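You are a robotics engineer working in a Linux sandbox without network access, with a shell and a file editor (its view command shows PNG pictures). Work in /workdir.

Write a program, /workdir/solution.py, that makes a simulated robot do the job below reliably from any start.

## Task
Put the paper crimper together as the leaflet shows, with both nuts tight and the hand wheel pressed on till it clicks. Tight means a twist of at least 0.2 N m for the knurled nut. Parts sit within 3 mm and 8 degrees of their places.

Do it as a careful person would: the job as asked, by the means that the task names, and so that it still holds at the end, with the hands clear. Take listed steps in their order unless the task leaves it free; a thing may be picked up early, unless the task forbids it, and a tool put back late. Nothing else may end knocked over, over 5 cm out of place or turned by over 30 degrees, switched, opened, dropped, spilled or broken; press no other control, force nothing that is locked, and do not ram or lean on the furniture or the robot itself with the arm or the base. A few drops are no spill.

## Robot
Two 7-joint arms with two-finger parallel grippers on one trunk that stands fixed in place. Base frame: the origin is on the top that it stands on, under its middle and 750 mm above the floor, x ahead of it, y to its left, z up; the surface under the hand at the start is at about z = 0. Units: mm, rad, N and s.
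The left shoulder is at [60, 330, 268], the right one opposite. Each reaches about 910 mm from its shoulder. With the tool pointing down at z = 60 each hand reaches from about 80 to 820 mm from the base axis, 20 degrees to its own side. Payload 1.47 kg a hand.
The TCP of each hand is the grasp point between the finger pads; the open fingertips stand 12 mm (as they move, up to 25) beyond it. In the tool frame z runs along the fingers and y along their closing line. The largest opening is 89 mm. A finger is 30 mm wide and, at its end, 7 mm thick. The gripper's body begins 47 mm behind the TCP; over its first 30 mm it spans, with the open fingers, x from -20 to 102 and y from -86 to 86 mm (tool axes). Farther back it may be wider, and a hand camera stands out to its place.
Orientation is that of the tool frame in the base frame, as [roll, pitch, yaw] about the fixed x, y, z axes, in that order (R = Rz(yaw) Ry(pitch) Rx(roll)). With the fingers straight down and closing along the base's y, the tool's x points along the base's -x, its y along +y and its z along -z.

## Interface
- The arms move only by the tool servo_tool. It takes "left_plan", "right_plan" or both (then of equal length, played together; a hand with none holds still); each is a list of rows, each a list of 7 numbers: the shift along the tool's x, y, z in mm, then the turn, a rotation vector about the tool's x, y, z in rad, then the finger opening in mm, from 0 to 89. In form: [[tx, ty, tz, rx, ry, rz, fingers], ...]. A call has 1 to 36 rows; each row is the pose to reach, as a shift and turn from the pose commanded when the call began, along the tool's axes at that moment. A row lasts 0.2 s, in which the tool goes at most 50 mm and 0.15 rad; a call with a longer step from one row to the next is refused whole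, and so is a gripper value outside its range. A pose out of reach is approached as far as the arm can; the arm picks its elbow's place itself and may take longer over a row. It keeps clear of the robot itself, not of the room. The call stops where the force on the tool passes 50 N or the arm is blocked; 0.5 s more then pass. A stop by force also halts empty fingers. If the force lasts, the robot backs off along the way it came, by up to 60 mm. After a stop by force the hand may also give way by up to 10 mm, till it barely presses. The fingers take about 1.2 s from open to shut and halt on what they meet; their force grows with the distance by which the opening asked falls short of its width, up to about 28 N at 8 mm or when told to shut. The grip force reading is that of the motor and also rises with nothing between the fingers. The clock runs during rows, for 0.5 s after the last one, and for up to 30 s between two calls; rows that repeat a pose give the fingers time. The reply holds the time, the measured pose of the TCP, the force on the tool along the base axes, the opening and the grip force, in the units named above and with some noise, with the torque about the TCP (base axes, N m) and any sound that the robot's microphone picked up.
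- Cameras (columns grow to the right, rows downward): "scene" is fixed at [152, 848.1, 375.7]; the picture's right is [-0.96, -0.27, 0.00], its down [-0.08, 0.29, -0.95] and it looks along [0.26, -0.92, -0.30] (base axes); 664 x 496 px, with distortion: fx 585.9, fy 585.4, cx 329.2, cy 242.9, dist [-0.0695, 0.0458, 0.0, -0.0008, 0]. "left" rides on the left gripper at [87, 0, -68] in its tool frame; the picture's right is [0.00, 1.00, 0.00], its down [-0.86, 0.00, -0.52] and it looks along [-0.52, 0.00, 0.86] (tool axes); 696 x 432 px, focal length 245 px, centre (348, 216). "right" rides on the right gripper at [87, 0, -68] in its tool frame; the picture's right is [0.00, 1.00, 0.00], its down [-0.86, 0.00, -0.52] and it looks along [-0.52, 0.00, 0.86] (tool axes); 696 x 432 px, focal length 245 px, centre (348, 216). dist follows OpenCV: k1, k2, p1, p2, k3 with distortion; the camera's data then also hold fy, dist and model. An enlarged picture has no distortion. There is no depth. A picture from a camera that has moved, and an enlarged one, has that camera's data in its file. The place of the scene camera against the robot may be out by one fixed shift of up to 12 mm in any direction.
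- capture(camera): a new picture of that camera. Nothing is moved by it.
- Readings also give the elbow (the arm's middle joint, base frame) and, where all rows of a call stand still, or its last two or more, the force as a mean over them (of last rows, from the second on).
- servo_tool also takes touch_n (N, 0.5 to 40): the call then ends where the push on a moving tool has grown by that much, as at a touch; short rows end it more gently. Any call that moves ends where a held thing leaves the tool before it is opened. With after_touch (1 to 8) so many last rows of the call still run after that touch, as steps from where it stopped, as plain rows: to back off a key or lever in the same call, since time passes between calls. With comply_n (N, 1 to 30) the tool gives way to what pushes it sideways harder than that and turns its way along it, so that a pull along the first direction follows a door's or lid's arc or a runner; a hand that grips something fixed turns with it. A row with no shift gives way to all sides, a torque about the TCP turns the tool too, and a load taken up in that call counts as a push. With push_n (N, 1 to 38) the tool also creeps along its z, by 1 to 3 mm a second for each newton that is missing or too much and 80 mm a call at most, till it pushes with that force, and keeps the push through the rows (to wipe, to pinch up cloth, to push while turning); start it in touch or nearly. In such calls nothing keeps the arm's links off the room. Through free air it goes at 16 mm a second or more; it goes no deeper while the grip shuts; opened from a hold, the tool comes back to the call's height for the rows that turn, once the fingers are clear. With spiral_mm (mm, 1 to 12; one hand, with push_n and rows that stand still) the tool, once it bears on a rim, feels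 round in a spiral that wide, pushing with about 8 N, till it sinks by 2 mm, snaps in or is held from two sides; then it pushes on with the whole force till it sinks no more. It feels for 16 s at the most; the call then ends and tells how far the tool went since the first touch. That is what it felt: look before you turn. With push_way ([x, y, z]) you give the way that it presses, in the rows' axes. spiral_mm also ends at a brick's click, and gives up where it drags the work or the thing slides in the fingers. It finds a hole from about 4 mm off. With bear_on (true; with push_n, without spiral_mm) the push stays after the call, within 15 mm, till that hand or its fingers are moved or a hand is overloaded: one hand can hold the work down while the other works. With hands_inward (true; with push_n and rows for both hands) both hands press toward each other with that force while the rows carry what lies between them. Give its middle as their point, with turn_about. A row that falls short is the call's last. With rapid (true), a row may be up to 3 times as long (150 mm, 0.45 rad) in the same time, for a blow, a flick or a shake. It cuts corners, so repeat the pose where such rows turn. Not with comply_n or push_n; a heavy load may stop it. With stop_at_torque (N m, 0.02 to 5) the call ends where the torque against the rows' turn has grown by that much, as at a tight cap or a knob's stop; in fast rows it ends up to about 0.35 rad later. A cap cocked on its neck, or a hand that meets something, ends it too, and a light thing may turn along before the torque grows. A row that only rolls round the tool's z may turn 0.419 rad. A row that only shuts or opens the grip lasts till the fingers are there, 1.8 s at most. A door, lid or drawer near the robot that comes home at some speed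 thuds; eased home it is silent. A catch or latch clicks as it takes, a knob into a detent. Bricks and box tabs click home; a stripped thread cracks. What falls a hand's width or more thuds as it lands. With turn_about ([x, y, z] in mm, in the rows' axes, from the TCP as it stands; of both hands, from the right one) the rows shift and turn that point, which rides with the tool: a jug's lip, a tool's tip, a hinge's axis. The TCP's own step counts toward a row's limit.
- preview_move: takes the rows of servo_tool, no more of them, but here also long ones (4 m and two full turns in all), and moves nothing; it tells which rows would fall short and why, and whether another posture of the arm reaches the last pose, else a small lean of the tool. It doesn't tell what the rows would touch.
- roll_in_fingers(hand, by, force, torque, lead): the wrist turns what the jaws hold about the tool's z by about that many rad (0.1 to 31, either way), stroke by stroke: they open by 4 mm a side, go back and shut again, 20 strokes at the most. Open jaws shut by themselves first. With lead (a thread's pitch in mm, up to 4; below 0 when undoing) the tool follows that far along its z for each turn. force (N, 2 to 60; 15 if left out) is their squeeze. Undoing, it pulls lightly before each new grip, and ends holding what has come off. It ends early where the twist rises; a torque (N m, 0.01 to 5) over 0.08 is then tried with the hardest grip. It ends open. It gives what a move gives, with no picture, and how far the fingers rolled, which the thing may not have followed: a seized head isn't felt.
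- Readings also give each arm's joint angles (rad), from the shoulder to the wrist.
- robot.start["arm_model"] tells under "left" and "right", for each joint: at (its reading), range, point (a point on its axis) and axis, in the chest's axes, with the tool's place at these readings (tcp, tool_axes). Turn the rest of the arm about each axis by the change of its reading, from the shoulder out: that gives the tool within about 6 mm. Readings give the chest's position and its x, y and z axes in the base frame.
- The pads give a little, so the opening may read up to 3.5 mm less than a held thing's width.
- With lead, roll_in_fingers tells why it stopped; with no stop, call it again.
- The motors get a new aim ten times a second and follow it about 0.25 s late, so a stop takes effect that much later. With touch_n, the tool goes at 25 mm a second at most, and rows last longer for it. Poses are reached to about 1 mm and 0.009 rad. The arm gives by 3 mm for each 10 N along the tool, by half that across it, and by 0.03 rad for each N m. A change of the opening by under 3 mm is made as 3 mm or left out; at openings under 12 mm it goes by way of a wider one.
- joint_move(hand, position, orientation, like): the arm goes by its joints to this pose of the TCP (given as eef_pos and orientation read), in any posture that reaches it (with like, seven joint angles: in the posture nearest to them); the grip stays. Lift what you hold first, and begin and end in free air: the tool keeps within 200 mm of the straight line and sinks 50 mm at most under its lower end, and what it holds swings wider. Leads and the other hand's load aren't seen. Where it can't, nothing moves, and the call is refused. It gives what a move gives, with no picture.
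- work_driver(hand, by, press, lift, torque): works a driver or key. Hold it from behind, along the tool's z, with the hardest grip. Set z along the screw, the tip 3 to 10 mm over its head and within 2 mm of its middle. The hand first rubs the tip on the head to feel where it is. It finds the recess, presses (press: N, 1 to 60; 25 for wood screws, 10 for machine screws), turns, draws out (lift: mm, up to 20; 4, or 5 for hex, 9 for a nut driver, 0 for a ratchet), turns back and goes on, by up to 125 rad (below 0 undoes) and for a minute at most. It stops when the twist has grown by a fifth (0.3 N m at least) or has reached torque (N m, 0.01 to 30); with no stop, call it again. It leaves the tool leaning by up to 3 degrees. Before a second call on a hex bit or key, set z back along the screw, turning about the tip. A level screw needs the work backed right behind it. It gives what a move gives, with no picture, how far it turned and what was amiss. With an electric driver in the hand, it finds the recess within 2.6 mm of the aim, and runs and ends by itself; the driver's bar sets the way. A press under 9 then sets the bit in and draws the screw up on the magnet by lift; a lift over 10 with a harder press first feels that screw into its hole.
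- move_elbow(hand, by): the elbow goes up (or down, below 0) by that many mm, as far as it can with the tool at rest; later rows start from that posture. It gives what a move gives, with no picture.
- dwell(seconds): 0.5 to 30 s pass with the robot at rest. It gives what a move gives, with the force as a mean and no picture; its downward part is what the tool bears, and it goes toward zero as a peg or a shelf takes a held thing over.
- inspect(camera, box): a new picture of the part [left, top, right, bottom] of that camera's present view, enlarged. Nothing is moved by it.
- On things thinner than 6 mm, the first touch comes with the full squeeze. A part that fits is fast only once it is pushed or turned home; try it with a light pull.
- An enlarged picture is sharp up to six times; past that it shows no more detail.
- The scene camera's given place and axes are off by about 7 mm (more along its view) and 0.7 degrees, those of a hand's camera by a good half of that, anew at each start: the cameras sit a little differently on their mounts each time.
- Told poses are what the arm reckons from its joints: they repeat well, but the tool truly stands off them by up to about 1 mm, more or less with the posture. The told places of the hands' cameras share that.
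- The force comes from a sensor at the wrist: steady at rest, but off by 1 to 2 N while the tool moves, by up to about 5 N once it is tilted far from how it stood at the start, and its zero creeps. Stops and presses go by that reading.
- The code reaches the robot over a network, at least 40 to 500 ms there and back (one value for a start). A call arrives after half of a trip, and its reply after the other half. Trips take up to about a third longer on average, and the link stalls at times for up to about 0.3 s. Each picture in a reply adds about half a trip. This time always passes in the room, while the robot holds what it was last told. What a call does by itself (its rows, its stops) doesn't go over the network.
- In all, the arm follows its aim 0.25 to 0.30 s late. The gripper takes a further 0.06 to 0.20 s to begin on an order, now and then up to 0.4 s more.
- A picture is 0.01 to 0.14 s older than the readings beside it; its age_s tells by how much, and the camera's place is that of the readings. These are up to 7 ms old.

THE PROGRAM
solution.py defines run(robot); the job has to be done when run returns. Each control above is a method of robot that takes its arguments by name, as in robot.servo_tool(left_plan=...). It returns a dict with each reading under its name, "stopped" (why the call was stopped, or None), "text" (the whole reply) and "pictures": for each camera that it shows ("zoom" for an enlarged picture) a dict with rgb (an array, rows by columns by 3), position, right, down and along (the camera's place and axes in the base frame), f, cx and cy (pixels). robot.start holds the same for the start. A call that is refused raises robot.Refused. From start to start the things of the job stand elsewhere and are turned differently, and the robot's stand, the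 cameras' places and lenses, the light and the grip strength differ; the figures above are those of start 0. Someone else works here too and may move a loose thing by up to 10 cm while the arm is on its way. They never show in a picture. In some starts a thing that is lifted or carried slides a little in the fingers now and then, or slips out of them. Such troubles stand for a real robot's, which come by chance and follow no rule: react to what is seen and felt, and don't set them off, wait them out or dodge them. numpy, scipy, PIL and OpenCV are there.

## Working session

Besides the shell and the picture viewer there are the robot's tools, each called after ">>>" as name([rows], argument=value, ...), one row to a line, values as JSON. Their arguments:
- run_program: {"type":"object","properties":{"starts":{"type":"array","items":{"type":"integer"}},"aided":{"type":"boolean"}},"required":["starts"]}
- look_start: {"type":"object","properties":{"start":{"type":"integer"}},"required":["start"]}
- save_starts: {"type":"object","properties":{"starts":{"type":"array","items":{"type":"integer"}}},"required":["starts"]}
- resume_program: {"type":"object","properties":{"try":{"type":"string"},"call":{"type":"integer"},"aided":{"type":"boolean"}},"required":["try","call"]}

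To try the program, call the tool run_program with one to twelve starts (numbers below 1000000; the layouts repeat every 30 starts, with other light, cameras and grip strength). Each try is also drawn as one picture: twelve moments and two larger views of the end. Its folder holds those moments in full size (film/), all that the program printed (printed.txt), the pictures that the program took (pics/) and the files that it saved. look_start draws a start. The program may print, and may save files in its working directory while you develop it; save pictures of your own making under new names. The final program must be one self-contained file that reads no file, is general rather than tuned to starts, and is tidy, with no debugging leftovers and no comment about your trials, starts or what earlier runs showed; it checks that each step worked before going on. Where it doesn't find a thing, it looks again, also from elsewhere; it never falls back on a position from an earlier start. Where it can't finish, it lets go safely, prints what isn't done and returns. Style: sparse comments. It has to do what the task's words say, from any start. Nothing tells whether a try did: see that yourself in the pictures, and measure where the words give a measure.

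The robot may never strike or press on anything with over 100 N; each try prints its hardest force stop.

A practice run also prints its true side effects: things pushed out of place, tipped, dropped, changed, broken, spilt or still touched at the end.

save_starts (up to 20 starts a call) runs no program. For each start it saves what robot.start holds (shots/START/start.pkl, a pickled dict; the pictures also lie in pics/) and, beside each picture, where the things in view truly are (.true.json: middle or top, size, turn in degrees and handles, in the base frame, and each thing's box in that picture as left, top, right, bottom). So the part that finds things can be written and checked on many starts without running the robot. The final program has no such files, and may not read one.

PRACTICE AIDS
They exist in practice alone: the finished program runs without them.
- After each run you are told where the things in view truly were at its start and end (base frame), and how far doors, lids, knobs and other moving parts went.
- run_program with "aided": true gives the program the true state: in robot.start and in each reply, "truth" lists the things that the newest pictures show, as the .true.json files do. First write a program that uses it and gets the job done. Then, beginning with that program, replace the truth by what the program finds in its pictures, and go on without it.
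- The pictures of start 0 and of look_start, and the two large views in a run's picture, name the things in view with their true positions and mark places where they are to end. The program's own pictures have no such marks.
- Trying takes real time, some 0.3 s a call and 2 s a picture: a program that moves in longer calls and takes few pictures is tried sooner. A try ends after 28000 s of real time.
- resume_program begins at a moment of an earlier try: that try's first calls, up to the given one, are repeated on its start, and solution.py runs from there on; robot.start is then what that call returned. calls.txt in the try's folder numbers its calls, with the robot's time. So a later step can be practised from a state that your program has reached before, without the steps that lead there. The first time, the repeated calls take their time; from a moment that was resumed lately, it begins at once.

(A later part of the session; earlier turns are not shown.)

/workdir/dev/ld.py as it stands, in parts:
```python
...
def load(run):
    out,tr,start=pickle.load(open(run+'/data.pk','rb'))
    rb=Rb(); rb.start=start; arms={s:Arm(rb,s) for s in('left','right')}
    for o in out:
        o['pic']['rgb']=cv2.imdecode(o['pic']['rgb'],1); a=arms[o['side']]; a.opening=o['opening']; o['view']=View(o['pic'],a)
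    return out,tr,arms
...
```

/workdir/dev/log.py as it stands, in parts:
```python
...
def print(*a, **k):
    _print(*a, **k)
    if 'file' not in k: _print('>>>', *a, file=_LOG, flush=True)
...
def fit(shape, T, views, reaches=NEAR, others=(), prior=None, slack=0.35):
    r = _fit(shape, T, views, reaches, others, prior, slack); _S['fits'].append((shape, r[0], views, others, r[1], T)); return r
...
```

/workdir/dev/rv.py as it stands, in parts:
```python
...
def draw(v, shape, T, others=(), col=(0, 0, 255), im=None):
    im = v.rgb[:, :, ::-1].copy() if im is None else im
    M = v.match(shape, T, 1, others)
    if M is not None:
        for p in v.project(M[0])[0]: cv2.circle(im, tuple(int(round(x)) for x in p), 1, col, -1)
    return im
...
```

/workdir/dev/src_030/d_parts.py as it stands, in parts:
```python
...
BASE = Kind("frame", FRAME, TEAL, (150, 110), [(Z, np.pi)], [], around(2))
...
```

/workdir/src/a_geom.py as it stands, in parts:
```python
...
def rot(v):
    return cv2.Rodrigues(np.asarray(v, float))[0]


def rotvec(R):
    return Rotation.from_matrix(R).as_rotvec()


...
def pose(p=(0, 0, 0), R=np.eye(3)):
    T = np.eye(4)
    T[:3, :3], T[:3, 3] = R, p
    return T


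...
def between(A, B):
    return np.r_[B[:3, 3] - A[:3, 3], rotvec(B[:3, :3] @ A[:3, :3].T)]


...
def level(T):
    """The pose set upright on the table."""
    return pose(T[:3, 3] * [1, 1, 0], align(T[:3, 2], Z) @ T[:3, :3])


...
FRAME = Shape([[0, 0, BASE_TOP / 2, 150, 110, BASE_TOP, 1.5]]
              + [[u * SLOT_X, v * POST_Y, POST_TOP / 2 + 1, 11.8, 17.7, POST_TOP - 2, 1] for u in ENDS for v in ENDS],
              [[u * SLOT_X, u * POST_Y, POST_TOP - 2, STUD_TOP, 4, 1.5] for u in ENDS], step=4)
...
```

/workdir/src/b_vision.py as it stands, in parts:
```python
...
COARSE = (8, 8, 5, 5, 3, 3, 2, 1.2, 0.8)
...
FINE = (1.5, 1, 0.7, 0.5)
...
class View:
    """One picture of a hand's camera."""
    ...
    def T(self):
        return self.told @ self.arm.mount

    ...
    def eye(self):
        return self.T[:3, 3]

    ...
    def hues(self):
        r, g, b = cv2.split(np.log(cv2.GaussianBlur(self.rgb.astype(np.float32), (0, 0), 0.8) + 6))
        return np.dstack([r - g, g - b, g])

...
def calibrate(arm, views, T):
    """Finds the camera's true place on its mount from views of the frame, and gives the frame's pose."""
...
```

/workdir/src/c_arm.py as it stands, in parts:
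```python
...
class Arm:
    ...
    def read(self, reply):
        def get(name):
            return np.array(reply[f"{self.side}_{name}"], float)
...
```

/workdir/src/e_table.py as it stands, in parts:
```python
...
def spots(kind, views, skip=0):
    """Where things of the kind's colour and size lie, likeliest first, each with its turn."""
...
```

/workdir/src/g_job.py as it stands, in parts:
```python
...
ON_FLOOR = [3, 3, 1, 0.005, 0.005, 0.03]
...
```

```bash
cd /workdir; cat src/d_parts.py src/e_table.py src/f_plan.py
```

```text
# ---------------------------------------------------------------- the parts

class Kind:
    """A kind of part.
    footprint: its length and width from above.
    rests: the ways it can lie, handiest first, each as its upward direction and the turn after which it looks the same.
    pinches: the closing direction, the width and the points that the pads can bear on.
    spins: the turns that leave it the same.
    drop: how far it may slide down to its seat once let go."""

    def __init__(self, name, shape, colour, footprint, rests, pinches, spins, drop=1.0):
        self.name, self.shape, self.colour, self.footprint = name, shape, colour, footprint
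        self.rests, self.pinches, self.drop = rests, pinches, drop
        self.spins, self.smooth = [turn(v) for v in spins], len(spins) > 12

    def ups(self, rests):
        return [spin[:3, :3] @ up for up, _ in rests for spin in self.spins]

    def standing(self, R, ground):
        middle = R @ self.shape.middle
        return pose(ground - [middle[0], middle[1], (self.shape.corners @ R[2]).min()], R)

    def tidied(self, T):
        """A smooth round part's turn about its axis is free: choose the one with its y axis level."""
        across = np.cross(Z, T[:3, 2])
        if not self.smooth or np.linalg.norm(across) < 1e-3:
            return T
        return pose(T[:3, 3], np.c_[np.cross(unit(across), T[:3, 2]), unit(across), T[:3, 2]])


def tipped(degrees):
    return rot(Y * np.radians(degrees)) @ Z


def around(n):
    return [Z * FULL * k / n for k in range(n)]


def patch(middle, a, b):
    u, v = np.meshgrid(np.linspace(-1, 1, 9), np.linspace(-1, 1, 9))
    return middle + np.outer(u, a) + np.outer(v, b)


def diameters(n, width, points, first=0.0):
    return [(R @ Y, width, points @ R.T) for R in rz(first + np.arange(n) * np.pi / n)]


def block(name, colour, drop):
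    def flanges(way):
        return np.vstack([patch(u * 8.2 * X, 0.8 * X, 12 * way) for u in ENDS])
    pinches = [(X, 19.6, patch(0, 12 * Y, 12 * Z)), (Y, 26, flanges(Z)), (Z, 26, flanges(Y))]
    return Kind(name, BLOCK, colour, (22, 22), [(Z, np.pi), (Y, np.pi), (X, np.pi)], pinches,
                [0 * X, np.pi * X, np.pi * Y, np.pi * Z], drop)


ROLLER_PINCHES = diameters(36, 29, patch(0, 4 * X, 14 * Z))
BASE = Kind("frame", FRAME, TEAL, (150, 110), [(Z, np.pi)], [], around(2))
BEARING_BLOCK = block("bearing block", BRASS, 50)
PRESSURE_BLOCK = block("pressure block", BLACK, 5)
DRIVE = Kind("drive roller", DRIVE_ROLLER, STEEL, (120, 24), [(X, FULL)], ROLLER_PINCHES, around(36))
IDLER = Kind("top roller", TOP_ROLLER, PINK, (78, 28), [(X, np.pi)], ROLLER_PINCHES, around(36))
PLATE = Kind("bridge plate", BRIDGE, TEAL, (128, 52), [(Z, np.pi), (Y, FULL), (-Z, np.pi)],
             [(Y, 14.2, patch(19 * Z, 14 * X, 7 * Z)), (X, 32, patch(19 * Z, 5 * Y, 7 * Z))], around(2))
KNURLED_NUT = Kind("nut", NUT, STEEL, (22, 22), [(Z, 0.1), (X, FULL), (-Z, 0.1), (tipped(53), FULL)],
                   diameters(12, 26.4, patch(3.25 * Z, 2 * X, 5.25 * Z)), around(24))
HAND_WHEEL = Kind("hand wheel", WHEEL, MAGENTA, (40, 40), [(Z, FULL / 12), (X, FULL), (-Z, FULL / 12), (tipped(36), FULL)],
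                  diameters(6, 45, patch(-0.6 * Z, 7 * X, 6.5 * Z), FULL / 24), around(12))
KINDS = [BEARING_BLOCK, PRESSURE_BLOCK, DRIVE, IDLER, PLATE, KNURLED_NUT, HAND_WHEEL]


# ---------------------------------------------------------------- the table

LEVELS = np.r_[np.arange(3, 60, 3), np.arange(60, 200, 8), 200, 230, 260]
BOARD_TOP = 9.0
PLACES = np.dstack(np.indices(GRID)) * CELL + CORNER
TO_COLUMN = np.hypot(PLACES[..., 0] - 60, np.abs(PLACES[..., 1]) - 330)
ROBOT_SIDE = (PLACES[..., 0] < 120) | (TO_COLUMN < 90)
IN_REACH = (np.abs(PLACES - [290, 0]) < [290, 600]).all(2) & (TO_COLUMN > 85) & (np.linalg.norm(PLACES, axis=2) > 70)


def cells(points):
    i = np.rint((np.asarray(points)[..., :2] - CORNER) / CELL).astype(int)
    return i[..., 0].clip(0, GRID[0] - 1), i[..., 1].clip(0, GRID[1] - 1)


def disc(radius):
    n = 2 * int(round(radius / CELL)) + 1
    return cv2.getStructuringElement(cv2.MORPH_ELLIPSE, (n, n))


def relief(shape, T):
    """The height of a shape over the table's grid."""
    heights = np.zeros(GRID, np.float32)
    for solid in shape.solids:
        points = apply(T, solid)
        mask = np.zeros(GRID, np.uint8)
        hull = cv2.convexHull(np.rint((points[:, 1::-1] - CORNER[::-1]) / CELL * 8).astype(np.int32))
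        heights = np.maximum(heights, cv2.fillConvexPoly(mask, hull, 1, shift=3) * np.float32(points[:, 2].max()))
    return heights


def votes(views, colour, z):
    """For each cell, the share of the views that show this colour there."""
    maps = np.array([view.from_above(z) for view in views])
    return ((maps == colour).sum(0) / ((maps != UNSEEN).sum(0) + 0.5)).astype(np.float32)


class Table:
    """What stands on the table: all the space that no picture has looked through to bare wood.
    What floats after the first pictures was only out of sight. Later pictures can only lower the tops."""

    def __init__(self, views):
        self.bare = np.zeros((len(LEVELS), *GRID), np.uint8)
        for view in views:
            self.carve(view)
        floating = np.logical_or.accumulate(~self.solid()[LEVELS > 40])
        self.bare[LEVELS > 40] |= floating.astype(np.uint8) * 2
        self.ground = np.zeros(GRID, np.float32)
        wood, board = votes(views, TABLE, BOARD_TOP), votes(views, BOARD, BOARD_TOP)
        mask = cv2.morphologyEx(((board > wood) & (PLACES[..., 0] > 60)).astype(np.uint8), cv2.MORPH_OPEN, disc(8))
        for outline in cv2.findContours(cv2.morphologyEx(mask, cv2.MORPH_CLOSE, disc(10)), cv2.RETR_EXTERNAL,
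                                        cv2.CHAIN_APPROX_NONE)[0]:
            if cv2.contourArea(outline) * CELL ** 2 > 15000:
                cv2.fillConvexPoly(self.ground, np.rint(cv2.boxPoints(cv2.minAreaRect(outline))).astype(np.int32), BOARD_TOP)

    def carve(self, view):
        for bare, z in zip(self.bare, LEVELS):
            if z < view.eye[2] - 30:
                classes = view.from_above(z)
                wood = ((classes == TABLE) | (classes == BOARD)).astype(np.uint8)
                bare += (cv2.morphologyEx(wood, cv2.MORPH_OPEN, disc(2)) if z > 45 else wood) & (bare < 2)

    def solid(self):
        return self.bare < np.where(LEVELS < 100, 2, 1)[:, None, None]

    def heights(self):
        heights = self.ground.copy()
        for solid, z, top in zip(self.solid(), LEVELS, np.r_[LEVELS[1:], 300]):
            heights[solid & (z > self.ground) & ~ROBOT_SIDE] = top
        return heights

    def overhead(self):
        """How high a travelling hand has to be over each cell."""
        tall = cv2.morphologyEx(self.heights(), cv2.MORPH_OPEN, disc(8))
        return np.maximum(cv2.dilate(tall, disc(120)) + 40, TRAVEL_HEIGHT)

    def take(self, shape, T):
        self.bare[:, cv2.dilate(relief(shape, T), disc(4)) > 0] = 2

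    def put(self, shape, T):
        self.bare[LEVELS[:, None, None] < relief(shape, T)] = 0


def spots(kind, views, skip=0):
    """Where things of the kind's colour and size lie, likeliest first, each with its turn."""
    shares = votes(views, kind.colour, 12 if kind is BASE else 22) * (skip == 0)
    half = np.array(kind.footprint) / 2
    n = int((np.hypot(*half) + 20) / CELL)
    x, y = np.mgrid[-n:n + 1, -n:n + 1] * CELL
    yaws, scores = np.arange(0, np.pi, np.pi / 30 if half[0] > half[1] else np.pi), []
    for yaw in yaws:
        beyond = np.maximum(np.abs(x * np.cos(yaw) + y * np.sin(yaw)) - half[0],
                            np.abs(y * np.cos(yaw) - x * np.sin(yaw)) - half[1])
        inside, rim = beyond < 0, (beyond > 2) & (beyond < 16)
        scores.append(cv2.filter2D(shares, -1, (inside / inside.sum() - rim / rim.sum()).astype(np.float32)))
    score = np.max(scores, 0) * IN_REACH
    peaks = np.argwhere((score == cv2.dilate(score, np.ones((17, 17)))) & (score > 0.17))
    score[ROBOT_SIDE] /= 2
    return [(PLACES[i, j], yaws[np.argmax([s[i, j] for s in scores])])
            for i, j in sorted(peaks, key=lambda p: -score[p[0], p[1]])]


def overlap(kind, T, views, others):
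    """How well the shape covers the part's colour: the share of it that has this colour, less what spills over."""
    inside, beside = [], []
    for view in views:
        v, u = 3 * np.argwhere((view.silhouette(kind.shape, T, 3) * (view.colours != UNSEEN))[::3, ::3]).T
        behind = view.eye + 800 * view.rays(np.c_[u, v])
        own, rest = cover([(kind.shape, T)], behind, view.eye), cover(others, behind, view.eye, 0.5)
        inside.append(view.colours[v, u][own > rest])
        beside.append(view.colours[v, u][own + rest == 0])
    inside, beside = np.concatenate(inside), np.concatenate(beside)
    if len(inside) < 20:
        return 0.0
    return (inside == kind.colour).mean() - (beside == kind.colour).sum() / len(inside)


def centred(kind, views, point):
    """The point where the lines of sight to a small part's colour meet."""
    for _ in range(3):
        A, b = np.eye(3) * 0.05, point * 0.05
        for view in views:
            uv, q = view.project(point)
            pixels = np.argwhere(view.colours == kind.colour)[:, ::-1]
            pixels = pixels[np.linalg.norm(pixels - uv, axis=1) < (kind.shape.radius + 2) * view.f / q[2]]
            if len(pixels) > 100:
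                ray = unit(view.rays(pixels).mean(0))
                across = np.eye(3) - np.outer(ray, ray)
                A, b = A + across, b + across @ view.eye
        point = np.linalg.solve(A, b)
    return point


def locate(kind, views, place, yaw, ground, others=()):
    """Tries every way that a part can lie at a place. Gives the best pose and how well it fits."""
    if kind.footprint[0] > kind.footprint[1]:
        turns, shifts = np.pi, [rot(Z * yaw) @ X * d for d in (-8, 0, 8)]
    else:
        turns, shifts = np.pi / 8, [0]
        place = centred(kind, views, np.r_[place, ground[cells(place)] + 12])[:2]
    foot = np.r_[place, ground[cells(place + 6 * ring(8)[:, :2])].mean()]
    starts = [kind.standing(rot(Z * (yaw + a)) @ align(up, Z), foot + shift) for up, span in kind.rests
              for a in np.arange(0, span - 0.01, turns) for shift in shifts]
    rough = sorted((fit(kind.shape, T, views, COARSE[1:6], others, slack=0.8) for T in starts), key=lambda t: -t[1])
    close = [fit(kind.shape, T, views, NEAR[2:] + FINE[2:], others) for T, _ in rough[:6]]
    T, score = max(close, key=lambda t: t[1] + 0.5 * overlap(kind, t[0], views, others))
    T = kind.tidied(T)
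    up = max(kind.ups(kind.rests), key=lambda up: T[2, :3] @ up)
    if T[2, :3] @ up > 0.988:
        flat = pose(T[:3, 3], align(T[:3, :3] @ up, Z) @ T[:3, :3])
        flat, again = fit(kind.shape, flat, views, FINE, others, (flat, np.eye(3), [5, 5, 5, 1e-4, 1e-4, 1]))
        if again > score - 0.04:
            sunk = foot[2] - apply(flat, kind.shape.corners)[:, 2].min()
            T, score = kind.tidied(shifted(flat, Z * sunk * (abs(sunk) < 2.5))), again
    return T, score * (overlap(kind, T, views, others) > 0.2)


# ---------------------------------------------------------------- choosing grasps

Grasp = namedtuple("Grasp", "R origins costs width rough")
Goal = namedtuple("Goal", "T cost drop seat")
Plan = namedtuple("Plan", "cost arm tool width gap rough goal")

GAPS = np.array([13.0, 7.0])
BODY = skin(BODY_BOXES, 11)
LEAST_UPRIGHT = 0.47
TALL = 130


@cache
def finger_points(width, gap):
    return np.vstack([skin(finger_boxes(width + gap), 5), skin(finger_boxes(width)[:2], 5)])


def rough_pinches(kind, T):
    """Pinches across whatever edges stand out. The part may swivel in them, so they only serve to shift it."""
    for across in ring(24)[:12] @ T[:3, :3]:
        reach = kind.shape.p @ across
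        points = kind.shape.p[(reach > reach.max() - 1.5) | (reach < reach.min() + 1.5)]
        middle = (reach.max() + reach.min()) / 2
        if np.ptp(reach) < 60:
            yield across, round(np.ptp(reach)) + 1.5, points + np.outer(middle - points @ across, across)


def grasps(kind, T, rough=False):
    """Each turn of the tool that can take the part, with the places for it, in the part's axes."""
    up, faces = T[2, :3], skin(kind.shape.boxes, 4)
    for across, width, points in rough_pinches(kind, T) if rough else kind.pinches:
        if abs(across @ up) > 0.55:
            continue
        tip, middle = fingertip(width), points.mean(0)
        shoulders = faces[np.abs((faces - middle) @ across) > width / 2 + 1] - middle
        offsets = np.array([[x, 0, tip - depth] for x in (-12, -9, -4.5, 0, 4.5, 9, 12) for depth in range(-7, 15, 2)])
        for side, lean in itertools.product(ENDS, np.radians(np.arange(-60, 61, 7.5))):
            along = rot(across * lean) @ unit(across * (across @ up) - up)
            R = np.c_[np.cross(side * across, along), side * across, along]
            x, _, z = np.moveaxis((points - middle) @ R + offsets[:, None], 2, 0)
            covered = (np.abs(x) < 14) & (z < tip - 1.5)
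            count = covered.sum(1) + 1e-9
            spread = sum((v * v * covered).sum(1) / count - ((v * covered).sum(1) / count) ** 2 for v in (x, z))
            x, y, z = np.moveaxis(shoulders @ R + offsets[:, None], 2, 0)
            struck = ((np.abs(x) < 17.5) & (np.abs(y) < width / 2 + 20) & (z < tip + 2)).any(1)
            rear = ((kind.shape.corners - middle) @ along).min() + offsets[:, 2]
            good = (count > (0.6 if rough else 0.25) * len(points)) & (spread > 2.3 ** 2) & ~struck & (rear > -42)
            costs = (0.8 * (1 - count / len(points)) + 5 / np.sqrt(spread + 1) - 0.5
                     + 0.003 * offsets[:, 0] ** 2 + 0.01 * np.abs(tip - 9 - offsets[:, 2]))
            if good.any() and along @ up < -LEAST_UPRIGHT:
                yield Grasp(R, middle - offsets[good] @ R.T, costs[good], width, rough)


class Room:
    """Judges poses of the hand against what stands on the table.
    hull: heights that err on the large side, so that their very rim may be touched at a cost. known: exact heights.
    Tall things may have thin tips and topple easily: they get a wider berth."""

    def __init__(self, hull, known, berth):
        self.heights = np.maximum(cv2.morphologyEx(hull, cv2.MORPH_OPEN, disc(2)), known)
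        self.firm = np.maximum(cv2.erode(hull, disc(4)), known)
        tall = cv2.dilate(cv2.morphologyEx((hull > TALL).astype(np.float32), cv2.MORPH_OPEN, disc(8)), disc(berth))
        self.wider = {r: cv2.dilate(np.maximum(self.firm, tall * (TALL + 80)), disc(r)) for r in (8, 20, 50)}
        self.near = cv2.dilate(self.heights, disc(4))
        self.judged = {}

    def dips(self, R, origins, points, *maps):
        """For each map and origin, how far the points reach below the heights."""
        points = points @ R.T
        rough = points + origins.mean(0)
        points = points[self.wider[50][cells(rough)] > rough[:, 2] - 30] + origins[:, None]
        where = cells(points)
        return [(heights[where] - points[..., 2]).max(1, initial=-30) for heights in maps]

    def strain(self, arm, T):
        posture = arm.posture(T)
        if posture.strain > MOST_STRAIN:
            return np.inf
        links = np.vstack([np.linspace(T[:3, 3] - 247 * T[:3, 2], posture.wrist, 3),
                           np.linspace(posture.wrist, posture.elbow, 8)])
        high = arm.posture(arm.raised(T)).strain
        if (self.wider[50][cells(links)] > links[:, 2] - 55).any() or high > MOST_STRAIN + 0.5:
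            return np.inf
        across = max(0, -T[1, 3] * arm.outward[1] - 110) / 50
        level_sight = 1.5 * max(0, -T[2, 0] - 0.3)
        return max(posture.strain, high - 0.3) + across + level_sight + 4 * arm.spurns(T)

    def costs(self, arm, grasp, T, gap, drop=0.0):
        """What it costs to have the part at T with each place of the grasp, and how far above T it must stay."""
        R, origins = T[:3, :3] @ grasp.R, apply(T, grasp.origins)
        key = (arm.side, (R.round(3) + 0).tobytes(), (origins.round(1) + 0).tobytes(), grasp.width, gap, drop)
        if key not in self.judged:
            self.judged[key] = np.full(len(origins), np.inf), np.zeros(len(origins))
            cost = self.strain(arm, pose(origins[grasp.costs.argmin()], R))
            if cost < np.inf:
                tips, *close = self.dips(R, origins, finger_points(grasp.width, gap), self.firm, self.heights, self.near)
                body, body_close = self.dips(R, origins, BODY, self.wider[8], self.wider[20])
                lift = np.maximum(np.maximum(tips + 1.5, body + 4), 0)
                cost += (0.2 * np.clip(close[0] + 1.5 - lift, 0, 8) + 0.12 * np.clip(close[1] + 4 - lift, 0, 6)
                         + 0.04 * np.clip(body_close + 10 - lift, 0, 10) + lift / (drop + 3)
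                         + 0.5 * np.arccos(np.clip(-R[2, 2], -1, 1)) + abs(R[2, 1]))
                if origins[0, 0] < 280:
                    cost += arm.crowding(R, origins)
                self.judged[key] = np.where(lift > drop, np.inf, cost), lift
        return self.judged[key]

    def search(self, arms, kind, T, goals, rough=False):
        """The cheapest way to take the part at T to one of the goals, or None."""
        turns = np.array([goal.T[2, :3] for goal in goals]).reshape(-1, 3)
        prices = np.array([goal.cost for goal in goals])
        leads = []
        for grasp, arm in itertools.product(grasps(kind, T, rough), arms):
            _, slant, upright = (turns @ grasp.R).T
            fitting = np.flatnonzero((upright < -LEAST_UPRIGHT) & (np.abs(slant) < 0.55))
            if len(fitting):
                picks = grasp.costs + [self.costs(arm, grasp, T, gap)[0] + 0.04 * (GAPS[0] - gap) for gap in GAPS]
                bounds = picks.min() + prices + 0.5 * np.arccos(np.clip(-upright, -1, 1)) + np.abs(slant)
                leads += [(bounds[i], arm, grasp, picks, goals[i]) for i in fitting if bounds[i] < np.inf]
        best = None
        for bound, arm, grasp, picks, goal in sorted(leads, key=lambda lead: lead[0])[:5000]:
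            if best and bound > best.cost:
                break
            total = picks + self.costs(arm, grasp, goal.T, GAPS[1], goal.drop)[0] + goal.cost
            g, i = np.unravel_index(total.argmin(), total.shape)
            if total[g, i] < (best.cost if best else np.inf):
                best = Plan(total[g, i], arm, pose(grasp.origins[i], grasp.R), grasp.width, GAPS[g], rough, goal)
        return best

    def best_goal(self, arm, goals):
        """The easiest goal for the part as the arm holds it, and how far above it the part must be let go."""
        tool = inv(arm.held)
        grasp, options = Grasp(tool[:3, :3], tool[None, :3, 3], np.zeros(1), arm.width, False), []
        for goal in goals:
            if (goal.T @ tool)[2, 2] < 0.07 - LEAST_UPRIGHT:
                cost, lift = self.costs(arm, grasp, goal.T, GAPS[1], goal.drop + 3)
                options.append((cost[0] + goal.cost + 0.3 * apart(arm.T, goal.T @ tool)[1], goal, lift[0]))
        cost, goal, lift = min(options, key=lambda option: option[0], default=(np.inf, None, 0))
        if cost == np.inf:
            raise Failed(f"the {arm.kind.name} can't be placed as it is held")
        return goal, lift

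    def clearings(self, ground, near):
        """Up to three free, flat places within easy reach, each with its cost."""
        flat = (self.heights <= ground) & (cv2.morphologyEx(ground, cv2.MORPH_GRADIENT, disc(2)) == 0)
        space = ndimage.distance_transform_edt(flat) * CELL
        free = ndimage.distance_transform_edt(self.heights <= ground) * CELL
        cost = (np.maximum(90 - free, 0) + 0.1 * np.linalg.norm(PLACES - near, axis=2)
                + 0.3 * np.abs(PLACES[..., 0] - 320) + 0.3 * np.maximum(np.abs(PLACES[..., 1]) - 300, 0))
        cost[(space < 30) | (PLACES[..., 0] < 220) | (PLACES[..., 0] > 450)] = np.inf
        places = []
        while len(places) < 3 and cost.min() < np.inf:
            i = np.unravel_index(cost.argmin(), GRID)
            places.append((np.r_[PLACES[i], ground[i]], cost[i] / 60))
            cost[np.linalg.norm(PLACES - PLACES[i], axis=2) < 70] = np.inf
        return places


def resting_goals(kind, ups, places):
    """The ways to set a part down at the places with one of these directions of its own upward."""
    turns = {}
    for up, yaw in itertools.product(ups, rz(np.arange(24) * FULL / 24)):
        R = yaw @ align(up, Z)
        turns[(R.round(2) + 0).tobytes()] = R
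    return [Goal(kind.standing(R, place), cost, 6.0, None) for R in turns.values() for place, cost in places]
```

```bash
cd /workdir; python - <<'E'
import cv2,numpy as np
a=cv2.imread('runs/035_start83/v0541_pick_fail.jpg'); b=cv2.imread('runs/035_start86/v0131_pick_fail.jpg')
import glob
c=cv2.imread(sorted(glob.glob('runs/035_start86/v0127_locate*'))[0]); d=cv2.imread(glob.glob('runs/035_start86/v0291_*fail*')[0])
cv2.imwrite('/tmp/a.png',np.vstack([np.hstack([a,b]),np.hstack([d,c[:,:696]])]))
E
head -26 runs/035_start86/log.txt
```

```text
#46 76s survey [232.   -2.    0.3][  0.   0. 101.] [array([-0.5, -1.1,  1.9]), array([ 2.3,  2.4, 11.1])] {'bea': [[280, -238], [306, -404]], 'pre': [[356, -266], [184, -314], [216, -446]], 'dri': [[212, 310], [576, 324], [544, -598], [490, -586]], 'top': [[302, 320]], 'bri': [[220, -138]], 'nut': [[310, -350], [250, -292], [214, 282], [210, 352]], 'han': [[362, 196]]}
#46 76s end 1
#55 87s locate bearing block [ 280. -238.] -> [ 279.9 -236.7   22. ][ 0. -0. 31.] up [0. 0. 1.] 0.69 3
#55 87s plan right c2.9 w20 g13 15>15 seat
#63 107s picked ov 0.97 0.84 op 19.6 held [-0.7  0.  -0.5] F [-0.6 -0.2 -0.4]
#63 107s insert
#65 110s   load 0.88 [-0.1  0.5 -0.6][ 0.  0. -0.] raw [ 0.4  0.5 -1.2] net [-0.1  0.5 -0.6]
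#66 110s   frame 0.62 [-0.1 -1.1  0.5][-0.1 -0.1 -0.1] n 482
#69 118s   load 0.88 [-0.2  0.1  0.1][-0.2 -0.2  0.5] raw [-0.   0.6 -0.8] net [-0.3  0.6 -0.5]
#70 118s   frame 0.57 [-0.3 -0.1  0.1][-0.  -0.1  0.2] n 461
#72 125s   release [50.3 -0.1 53.9][-0.  0. -0.] F [-0.1  0.  -0.4] lean 15
#77 134s frame 0.66 [ 0.3  1.3 -1.2][ 0.1  0.2 -0.1] n 502
#80 138s frame 0.53 [-0.  -0.2  0. ][ 0.  -0.1 -0.2] n 505
#81 138s SEATED bearing block ov 0.73 0.82 [-0.6  0.   0.1] tilt 0.007 [0.82, 0.69]
#90 148s locate bearing block [ 306. -404.] -> [ 306.2 -404.5   22. ][-0. -0. 12.] up [ 0. -0.  1.] 0.66 3
#90 148s plan right c3.3 w20 g13 8>8 seat
#98 165s picked ov 0.97 0.81 op 19.6 held [-0.1  0.   0.4] F [-0.2 -0.1 -1.2]
#98 165s insert
#100 169s   load 0.87 [-0.1  0.5 -0.6][ 0.2 -0.1 -0.1] raw [ 0.3  0.5 -1. ] net [-0.1  0.5 -0.6]
#101 169s   frame 0.67 [ 0.4 -0.6  0.9][-0.  -0.  -0.1] n 460
#104 176s   load 0.85 [-0.2  0.1  0.1][-0.2  0.1  0.4] raw [-0.2  0.6 -0.6] net [-0.3  0.6 -0.5]
#105 176s   frame 0.63 [-0.2  0.5  0. ][ 0.  -0.  -0.1] n 438
#107 183s   release [-50.2   0.3  77. ][  0.  -0. 180.] F [ 0.   0.1 -0.5] lean 8
#112 191s frame 0.60 [-0.3 -0.7 -0.6][-0.2  0.   0.5] n 485
#115 196s frame 0.68 [ 0.3  2.5 -1. ][ 0.2  0.2 -0. ] n 479
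#116 196s SEATED bearing block ov 0.74 0.81 [ 0.1 -0.  -1.7] tilt 0.004 [0.81, 0.42]
```

View /tmp/a.png

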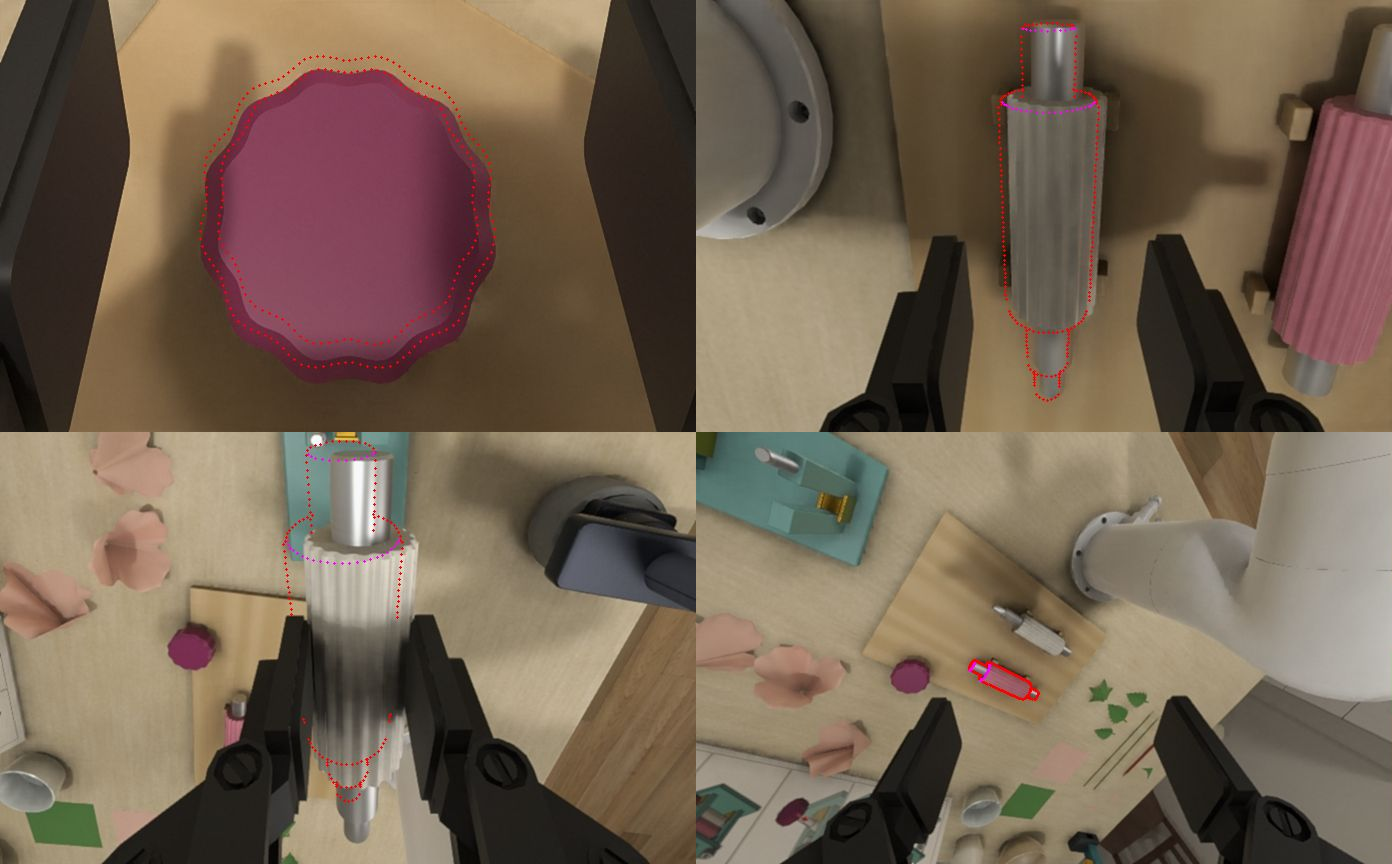

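```bash
cd /workdir; cat dev/rv.py; ls runs/035_start86/pics | head -70 | tr '\n' ' '; head -50 runs/035_start86/calls.txt | cut -c1-150; for s in 60 65 69 78 81 82 83 84 85 86 87 88; do head -1 runs/035_start$s/log.txt | cut -c1-140; done
```

```text
# loads the views of a run
import json, glob, pickle, types, os
src = ''.join(open(f).read() for f in sorted(glob.glob('/workdir/src/*.py'))); exec(src)
np.set_printoptions(precision=1, suppress=True, linewidth=200)
def loads(run):
    out = []
    with open(f'{run}/loads.pk', 'rb') as f:
        try:
            while 1: out.append(pickle.load(f))
        except EOFError: return out
def arms_of(run):
    A = {}
    for l in loads(run):
        v = l[2]; A[v['side']] = types.SimpleNamespace(mount=v['mount'], tint=v['tint'], opening=89, side=v['side'])
    return A
def wide(run, lo, hi, A):
    V = []
    for p in sorted(glob.glob(f'{run}/pics/*.json')):
        n, side = os.path.basename(p)[:-5].split('_')
        if side in A and lo <= int(n) <= hi:
            j = json.load(open(p)); j['rgb'] = cv2.imread(p[:-4] + 'png')[:, :, ::-1].copy()
            for a, b in (('f', 'focal'), ): j.setdefault(a, j.get(b))
            v = View(j, A[side]); v.n = int(n); V.append(v)
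    return V
def heat(h): return cv2.applyColorMap((np.sqrt(np.clip(h / 180, 0, 1)) * 255).astype(np.uint8), cv2.COLORMAP_TURBO)[::-1, ::-1]
PAL = np.array([[0,0,0],[120,180,220],[40,90,160],[160,160,0],[0,200,255],[60,60,60],[230,230,230],[180,150,255],[200,0,200],[0,160,0]], np.uint8)
def unpack(v):
    arm = types.SimpleNamespace(mount=v['mount'], tint=v['tint'], opening=v['opening'], side=v['side'])
    T = v['told']
    return View(dict(rgb=cv2.imdecode(v['rgb'], 1), position=T[:3, 3], right=T[:3, 0], down=T[:3, 1], along=T[:3, 2], f=v['f'], cx=v['centre'][0] + .5, cy=v['centre'][1] + .5), arm)
def draw(v, shape, T, others=(), col=(0, 0, 255), im=None):
    im = v.rgb[:, :, ::-1].copy() if im is None else im
    M = v.match(shape, T, 1, others)
    if M is not None:
        for p in v.project(M[0])[0]: cv2.circle(im, tuple(int(round(x)) for x in p), 1, col, -1)
    return im
KIND = {k.name: k for k in KINDS}
000_left.json 000_left.png 000_right.json 000_right.png 000_scene.json 000_scene.png 007_left.json 007_left.png 010_left.json 010_left.png 013_left.json 013_left.png 015_left.json 015_left.png 018_left.json 018_left.png 019_zoom.json 019_zoom.png 021_left.json 021_left.png 022_zoom.json 022_zoom.png 025_left.json 025_left.png 026_zoom.json 026_zoom.png 028_left.json 028_left.png 029_zoom.json 029_zoom.png 035_right.json 035_right.png 037_right.json 037_right.png 040_right.json 040_right.png 042_right.json 042_right.png 045_right.json 045_right.png 046_zoom.json 046_zoom.png 048_right.json 048_right.png 049_zoom.json 049_zoom.png 052_right.json 052_right.png 053_zoom.json 053_zoom.png 055_right.json 055_right.png 056_zoom.json 056_zoom.png 059_right.json 059_right.png 060_zoom.json 060_zoom.png 062_right.json 062_right.png 063_zoom.json 063_zoom.png 065_right.json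 065_right.png 066_zoom.json 066_zoom.png 071_zoom.json 071_zoom.png 079_zoom.json 079_zoom.png 1 1.0 s servo_tool
2 2.0 s servo_tool
3 5.0 s joint_move
4 6.2 s servo_tool
5 11.0 s joint_move
6 11.3 s capture
7 13.1 s joint_move
8 13.2 s capture
9 18.2 s joint_move
10 18.3 s capture
11 22.3 s joint_move
12 22.4 s capture
13 24.8 s joint_move
14 24.9 s capture
15 25.0 s inspect
16 27.5 s joint_move
17 27.6 s capture
18 27.7 s inspect
19 32.6 s joint_move
20 32.7 s capture
21 32.8 s inspect
22 34.5 s joint_move
23 34.5 s capture
24 34.6 s inspect
25 38.9 s joint_move
26 40.1 s servo_tool
27 44.9 s joint_move
28 45.0 s capture
29 46.9 s joint_move
30 46.9 s capture
31 51.9 s joint_move
32 52.0 s capture
33 56.0 s joint_move
34 56.1 s capture
35 65.7 s joint_move
36 65.7 s capture
37 65.9 s inspect
38 68.4 s joint_move
39 68.4 s capture
40 68.5 s inspect
41 73.5 s joint_move
42 73.5 s capture
43 73.7 s inspect
44 75.6 s joint_move
45 75.7 s capture
46 75.8 s inspect
47 82.2 s joint_move
48 82.3 s capture
49 82.4 s inspect
50 83.9 s joint_move
#46 82s survey [259.5 -34.   -0. ][-0. -0.  9.] [array([-2.1,  0.5,  5.3]), array([1.7, 1.9, 0.6])] {'bea': [[306, -318], [286, -110]], 'pre
#46 82s survey [260.1 -38.1   0. ][  0.  -0. 154.] [array([-4. , -1.7, -0.6]), array([2.2, 1.4, 2.2])] {'bea': [[310, -272], [392, -376]], '
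#46 92s survey [257.1  -2.6  -0.6][-0. -0. 15.] [array([-2. , -0. ,  5.3]), array([-2.5,  2.6,  1.1])] {'bea': [[344, -314], [278, -338]], '
#46 77s survey [242.3 -21.7   0. ][ 0. -0. 88.] [array([-0.1,  1.8, -5.9]), array([-2.8, -0.6, -2.5])] {'bea': [[392, -418], [266, -116]], '
#46 79s survey [206.4  -7.5   0.7][ 0.  0. 66.] [array([ 3. ,  2.1, -4.4]), array([ 0.8,  6.3, -2.4])] {'bea': [[324, -320], [230, -332]], '
#46 76s survey [307.5   4.3   0. ][ 0.  0. 96.] [array([-1.3,  0.4,  0.2]), array([ 2. , -0. ,  6.2])] {'bea': [[364, -194], [392, -410]], '
#46 83s survey [218.6   4.6  -0. ][  0.  -0. 163.] [array([-2.6, -0.5,  3.6]), array([-0.1, -3.7, -6.8])] {'bea': [[338, -148], [354, -286]]
#46 88s survey [263.2 -43.3   0.1][ 0. -0.  2.] [array([-1.4,  3. , -0.5]), array([-0.2, -1. ,  7.7])] {'bea': [[354, -182], [248, -414]], '
#46 85s survey [295.5   1.1   0.3][-0. -0. 65.] [array([-2.4,  4.8, -0.8]), array([-3.9, -1.6, -4.2])] {'bea': [[330, -238], [244, -156]], '
#46 76s survey [232.   -2.    0.3][  0.   0. 101.] [array([-0.5, -1.1,  1.9]), array([ 2.3,  2.4, 11.1])] {'bea': [[280, -238], [306, -404]]
#46 74s survey [208.7 -33.6   0.2][-0.  0. -1.] [array([ 0.5,  1.1, -1.1]), array([-0.2,  2.1, -5.4])] {'bea': [[376, -136], [322, -412]], '
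#46 80s survey [216.    3.5  -0. ][-0.  0. 18.] [array([-3.4,  5.3, -5.8]), array([ 2.5, -0.6,  0.3])] {'bea': [[262, -236], [384, -402]], '
```

```bash
cd /workdir; cat runs/035_start86/pics/019_zoom.json; cat > dev/cal.py <<'E'
exec(open('/workdir/dev/rv.py').read())
import re
def survey_views(run):
    """per side: wide list, close list"""
    out = {}; side = None
    for p in sorted(glob.glob(f'{run}/pics/0[0-6]*.json')):
        n, s = os.path.basename(p)[:-5].split('_'); n = int(n)
        if n == 0 or s == 'scene': continue
        if s != 'zoom':
            if s == 'left' and 'right' in out: break
            side = s
            out.setdefault(s, dict(arm=types.SimpleNamespace(mount=np.eye(4), tint=None, opening=88.8, side=s), wide=[], close=[]))
        if side == 'right' and len(out[side]['close']) == 4: break
        j = json.load(open(p)); j['rgb'] = cv2.imread(p[:-4] + 'png')[:, :, ::-1].copy(); j.setdefault('f', j.get('focal'))
        out[side]['close' if s == 'zoom' else 'wide'].append(View(j, out[side]['arm']))
    for o in out.values():
        o['arm'].tint = np.median([v.hues()[:330:4, ::4].reshape(-1, 3) for v in o['wide'][:4]], (0, 1))
    return out
def mstr(m): d = between(np.eye(4), m); return f'{d[:3]} {np.degrees(d[3:]).round(2).tolist()}'
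def fmt(T): return f"{T[:3,3].round(1)}{np.degrees(rotvec(T[:3,:3])).round(1)}"
E
cat > /tmp/t.py <<'E'
exec(open('/workdir/dev/cal.py').read())
ims=[]
for run in ('035_start86','035_start83'):
    S = survey_views('/workdir/runs/'+run)
    o = S['left']; arm=o['arm']
    (place,yaw),=spots(BASE,o['wide'][:4])[:1]
    F0=pose(np.r_[place,0],rot(Z*yaw)); print(run,fmt(F0))
    F=calibrate(arm,o['close'],F0)
    F,s=fit(FRAME,F,o['close'],COARSE+FINE,(),(level(F),np.eye(3),ON_FLOOR)); print(fmt(F),s,mstr(arm.mount),[round(fit(FRAME,F,[v],(0.5,),(),(F,np.eye(3),[1e-3]*3+[1e-5]*3))[1],2) for v in o['close']])
    ims.append([draw(v,FRAME,F) for v in o['close']])
    for k in range(3):
        F=calibrate(arm,o['close'],F)
        F,s=fit(FRAME,F,o['close'],COARSE+FINE,(),(level(F),np.eye(3),ON_FLOOR)); print(fmt(F),s,mstr(arm.mount))
im=[cv2.resize(i,(696,432)) for i in ims[0]]
cv2.imwrite('/tmp/a.png',np.vstack([np.hstack(im[:2]),np.hstack(im[2:])]))
E
OMP_NUM_THREADS=1 python /tmp/t.py
```

```text
{"position": [354.5, 47.3, 347.5], "right": [0.3662, -0.9305, 0.0006], "down": [-0.8249, -0.3244, 0.4629], "along": [-0.4306, -0.1701, -0.8864], "f": 772.5, "cx": 338.5, "cy": 286.9, "age_s": 0.126}035_start86 [234.   0.   0.][ 0.  0. 96.]
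[232.   -3.1  -0.2][ -0.5  -0.7 101.3] 0.37821290406454144 [-0.5 -1.1  1.9] [-0.24, -1.05, -0.12] [0.29, 0.24, 0.42, 0.55]
[232.   -3.   -0.3][  0.1   0.1 101.3] 0.593431855620005 [-5.3  2.   3.6] [0.22, -0.36, 0.31]
[232.   -3.   -0.3][  0.1   0.1 101.3] 0.5932976997296255 [-5.3  2.   3.6] [0.22, -0.36, 0.31]
[232.   -3.   -0.3][  0.1   0.1 101.3] 0.5933157454046265 [-5.3  2.   3.6] [0.22, -0.36, 0.31]
035_start83 [220.   2.   0.][  0.   0. 162.]
[218.3   3.9  -1.2][  0.3   0.1 162.9] 0.5847444561509079 [-2.6 -0.5  3.6] [0.41, 0.14, -0.38] [0.52, 0.53, 0.6, 0.69]
[218.3   3.9  -1.2][  0.3   0.1 162.9] 0.5847108642561155 [-2.6 -0.5  3.6] [0.41, 0.14, -0.38]
[218.3   3.9  -1.2][  0.3   0.1 162.9] 0.5847743581599927 [-2.6 -0.5  3.6] [0.41, 0.14, -0.38]
[218.3   3.9  -1.2][  0.3   0.1 162.9] 0.5847694028136079 [-2.6 -0.5  3.6] [0.41, 0.14, -0.38]
```

View /tmp/a.png

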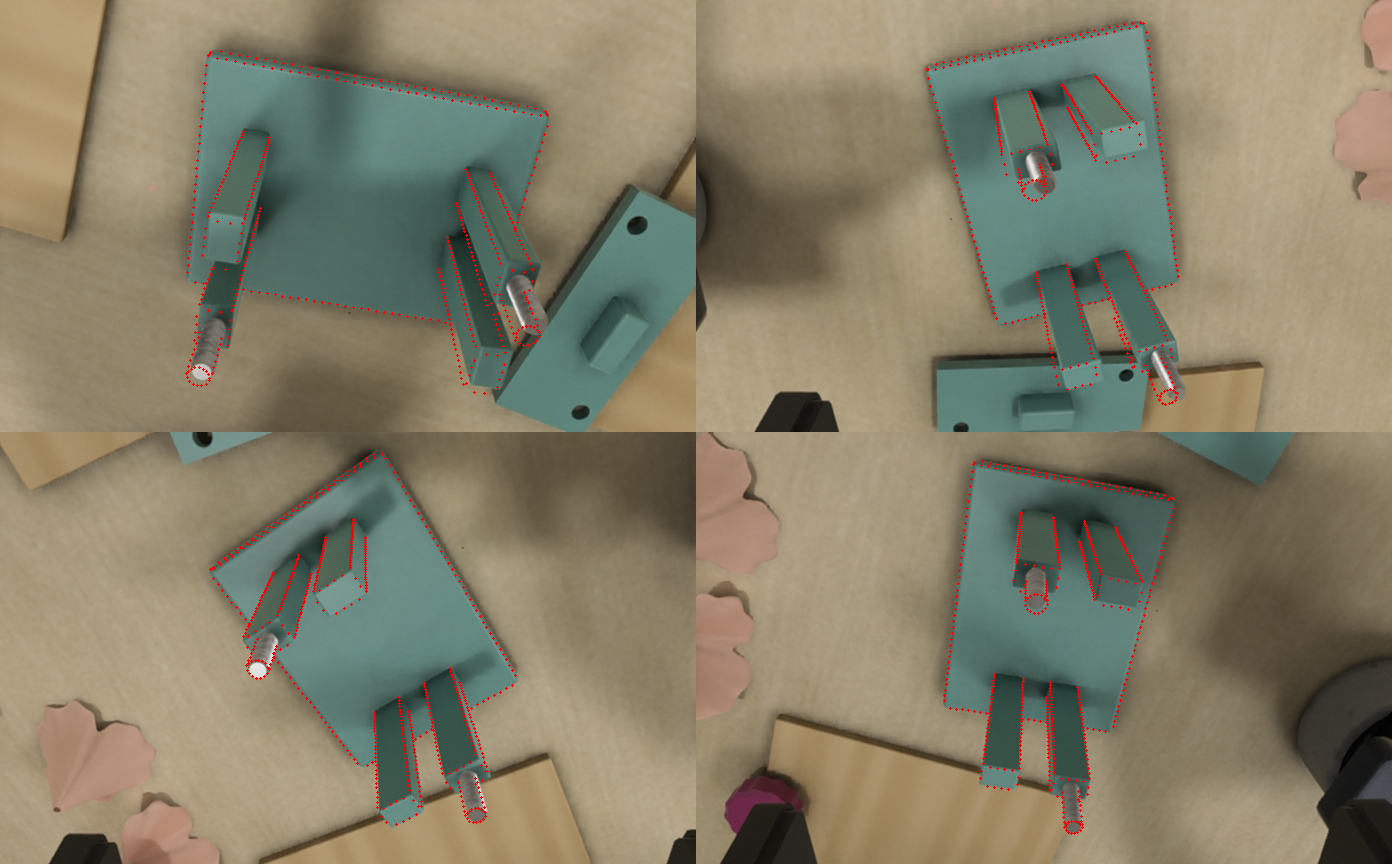

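```bash
cd /workdir; tail -32 runs/035_start78/log.txt | cut -c1-330; echo; tail -25 runs/035_start87/log.txt | cut -c1-330; ls runs/035_start78/*none* runs/035_start87/*none*
```

```text
#485 822s insert
#487 824s   load 0.80 [-0.1  0.2 -0.6][-0.1  0.3  0. ] raw [ 0.5  0.2 -1.2] net [-0.1  0.2 -0.6]
#488 824s   frame 0.65 [-0.1 -0.8  0.2][-0.1  0.2  0.1] n 272
#491 831s   load 0.86 [-0.2  0.   0.1][-0.1  0.1  0. ] raw [ 0.1  0.3 -0.7] net [-0.2  0.3 -0.4]
#492 831s   frame 0.70 [0.2 0.2 0.3][-0.  -0.2  0.1] n 277
#494 834s     ! servo_tool {'stopped': 'in row 7 (riuch as was asked; the '} [258.9 -72.5 170.2] F [-0.4 -0.9  0.3] op 26.0
#496 836s   load 0.84 [-0.  0.  0.][-0.1  0.  -0. ] raw [-0.   0.3 -0.6] net [-0.2  0.3 -0.4]
#497 836s   frame 0.74 [-0.1 -0.1  0.1][ 0. -0. -0.] n 277
#499 839s     ! servo_tool {'stopped': 'in row 7 (riuch as was asked; the '} [258.5 -72.7 170.2] F [-0.4 -0.7  0.4] op 26.0
#502 843s     ! servo_tool {'stopped': 'in row 6 (riuch as was asked; the '} [259.8 -72.1 170.2] F [-0.3 -0.7  0.1] op 26.0
#505 848s   release [-49.7 -15.8 139.5][-0.  0. 75.] F [-0.2 -0.5 -0.8] lean 15
#508 854s tighten
#512 858s   frame 0.52 [ 0.1  0.4 -0.3][0.1 0.1 0.2] n 223
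#546 937s     ! servo_tool {'stopped': 'in row 11 (r the commanded pose is'} [256.8 -72.6 153.2] F [-0.3 -0.4 -0.2] op 26.0
#555 948s   twist [13.  7.  3. 13. 27. 28.]
#555 948s   release None F [-0.7 -0.8  0.2] lean 0
#560 954s frame 0.72 [-0.6  1.1 -0.7][ 0.1  0.1 -0.2] n 335
#563 956s frame 0.62 [ 1.3 -1.2  0.1][-0.2 -0.4 -0.3] n 266
#564 956s SEATED nut ov 0.68 0.60 [ 0.2 -0.3 -0.9] tilt 0.003 [0.6, 0.25]
#575 972s locate nut [578. 374.] -> [584.7 376.1  12.5][-96.   7. 144.] up [-0.9  0.   0.4] 0.22 3
#584 988s locate nut [540. 464.] -> [540.7 463.4  26.5][-104.   38.  104.] up [-1.  0. -0.] 0.17 3
#594 1004s locate nut [548. 468.] -> [548.4 466.9  26.1][-107.   58.   82.] up [-1.   0.  -0.3] 0.17 3
#603 1016s locate nut [578. 418.] -> [576.2 424.2  23.3][ 46.  98. -35.] up [-1.  -0.  -0.3] 0.17 3
#612 1030s locate nut [566. 420.] -> [564.5 419.7  24.6][-6. 40. 16.] up [-0.6  0.   0.8] 0.15 3
#655 1092s survey [242.6 -21.8   0.3][-0. -0. 88.] [array([-0.1,  1.8, -5.9]), array([-2.8, -0.6, -2.5])] {'bea': [], 'pre': [[222, -444], [24, 70]], 'dri': [[578, 332], [576, 274], [482, -594], [576, 26]], 'top': [], 'bri': [[236, 86]], 'nut': [[578, 374], [298, -122], [576, 274], [578, -18]], 'han': [[224, 184]]}
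#666 1108s locate nut [578. 374.] -> [585.9 368.3   8.3][ 115.    1. -138.] up [-1.   0.   0.2] 0.31 3
#675 1122s locate nut [540. 466.] -> [546.1 459.5  10.5][-15.   4. 150.] up [-0.2  0.   1. ] 0.16 3
#684 1134s locate nut [578. 418.] -> [576.7 424.3  23.7][ 45.  97. -35.] up [-1.  -0.  -0.2] 0.15 3
#693 1144s locate nut [578. 468.] -> [577.1 465.2  22.8][-45.  97.  35.] up [-1.   0.  -0.2] 0.16 3
#702 1155s locate nut [538. 424.] -> [541.  427.   26.6][ 103.   39. -103.] up [-1.  0.  0.] 0.20 3
>>> Stopped: no nut lies where it can be taken. Not fitted: nut, hand wheel
#703 1158s real 1769 cpu 107 grip 27.5

#65 106s   load 0.90 [0.9 0.1 2.7][ 0.   0.3 -0. ] raw [1.3 0.1 2.3] net [0.9 0.1 2.7]
#66 106s   frame 0.72 [0.3 0.2 0.4][ 0.1 -0.1  0. ] n 475
#69 114s   load 0.88 [-0.1  0.1  0.1][0.3 0.1 0.3] raw [1.  0.2 2.6] net [0.8 0.2 2.8]
#70 114s   frame 0.79 [0.  0.2 0.2][ 0.   0.  -0.1] n 461
#72 122s   release [-49.9  -0.6  49.5][-0.  0.  0.] F [ 1.3 -3.7  0.4] lean 15
#77 130s frame 0.63 [-0.4 -0.4 -0.9][-0.1  0.1  0. ] n 455
#80 133s frame 0.68 [ 0.4  0.2 -0.4][ 0.1 -0.1 -0.1] n 433
#81 133s SEATED bearing block ov 0.56 0.82 [ 0.4  0.2 -0.8] tilt 0.003 [0.82, 0.63]
#90 143s locate bearing block [ 322. -412.] -> [ 319.8 -408.5   22. ][-0.  0. 90.] up [-0.  0.  1.] 0.80 3
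#90 143s plan right c3.0 w20 g13 15>15 seat
#98 161s     ! servo_tool {'stopped': 'in row 9 (rimanded pose is now the'} [ 326.6 -407.8  228. ] F [ 0.9  0.  -0.3] op 0.0
#99 162s pick FAILED it slipped out of the fingers 0.87
>>> bearing block: it slipped out of the fingers
#145 230s survey [208.7 -33.5   0.3][-0.  0. -1.] [array([ 0.5,  1.1, -1.1]), array([-0.2,  2.1, -5.4])] {'bea': [[332, -454]], 'pre': [[370, -262], [402, -422], [578, -548]], 'dri': [[202, 286], [574, 328], [572, 272], [480, -594]], 'top': [[292, 300]], 'bri': [[260, -326]], 'nut': [[306, -202], [192, -364], [196, 328], [204, 2
#155 245s locate bearing block [ 332. -454.] -> [ 330.1 -459.5    9.8][ -5. -90.  -5.] up [ 1. -0.  0.] 0.58 3
#155 245s     plan NONE
#155 245s   plan NONE
#155 245s plan NONE
#199 319s survey [208.7 -33.8   0.1][-0.  0. -1.] [array([ 0.5,  1.1, -1.1]), array([-0.2,  2.1, -5.4])] {'bea': [[332, -456]], 'pre': [[370, -262], [404, -422]], 'dri': [[202, 286], [574, 328], [574, 274], [480, -594]], 'top': [[292, 300]], 'bri': [[258, -326]], 'nut': [[306, -204], [192, -364], [196, 326], [204, 270]], 'han': 
#209 334s locate bearing block [ 332. -456.] -> [ 330.1 -459.4    9.8][124.  -7. 124.] up [ 1.  0. -0.] 0.57 3
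#209 334s     plan NONE
#209 334s   plan NONE
#209 334s plan NONE
>>> Stopped: no bearing block lies where it can be taken. Not fitted: bearing block, drive roller, top roller, pressure block, pressure block, bridge plate, nut, nut, hand wheel
#210 343s real 526 cpu 45 grip 28.1
runs/035_start87/none155.pk
runs/035_start87/none209.pk
runs/035_start87/v0155_none.png
runs/035_start87/v0209_none.pngls: cannot access 'runs/035_start78/*none*': No such file or directory
```

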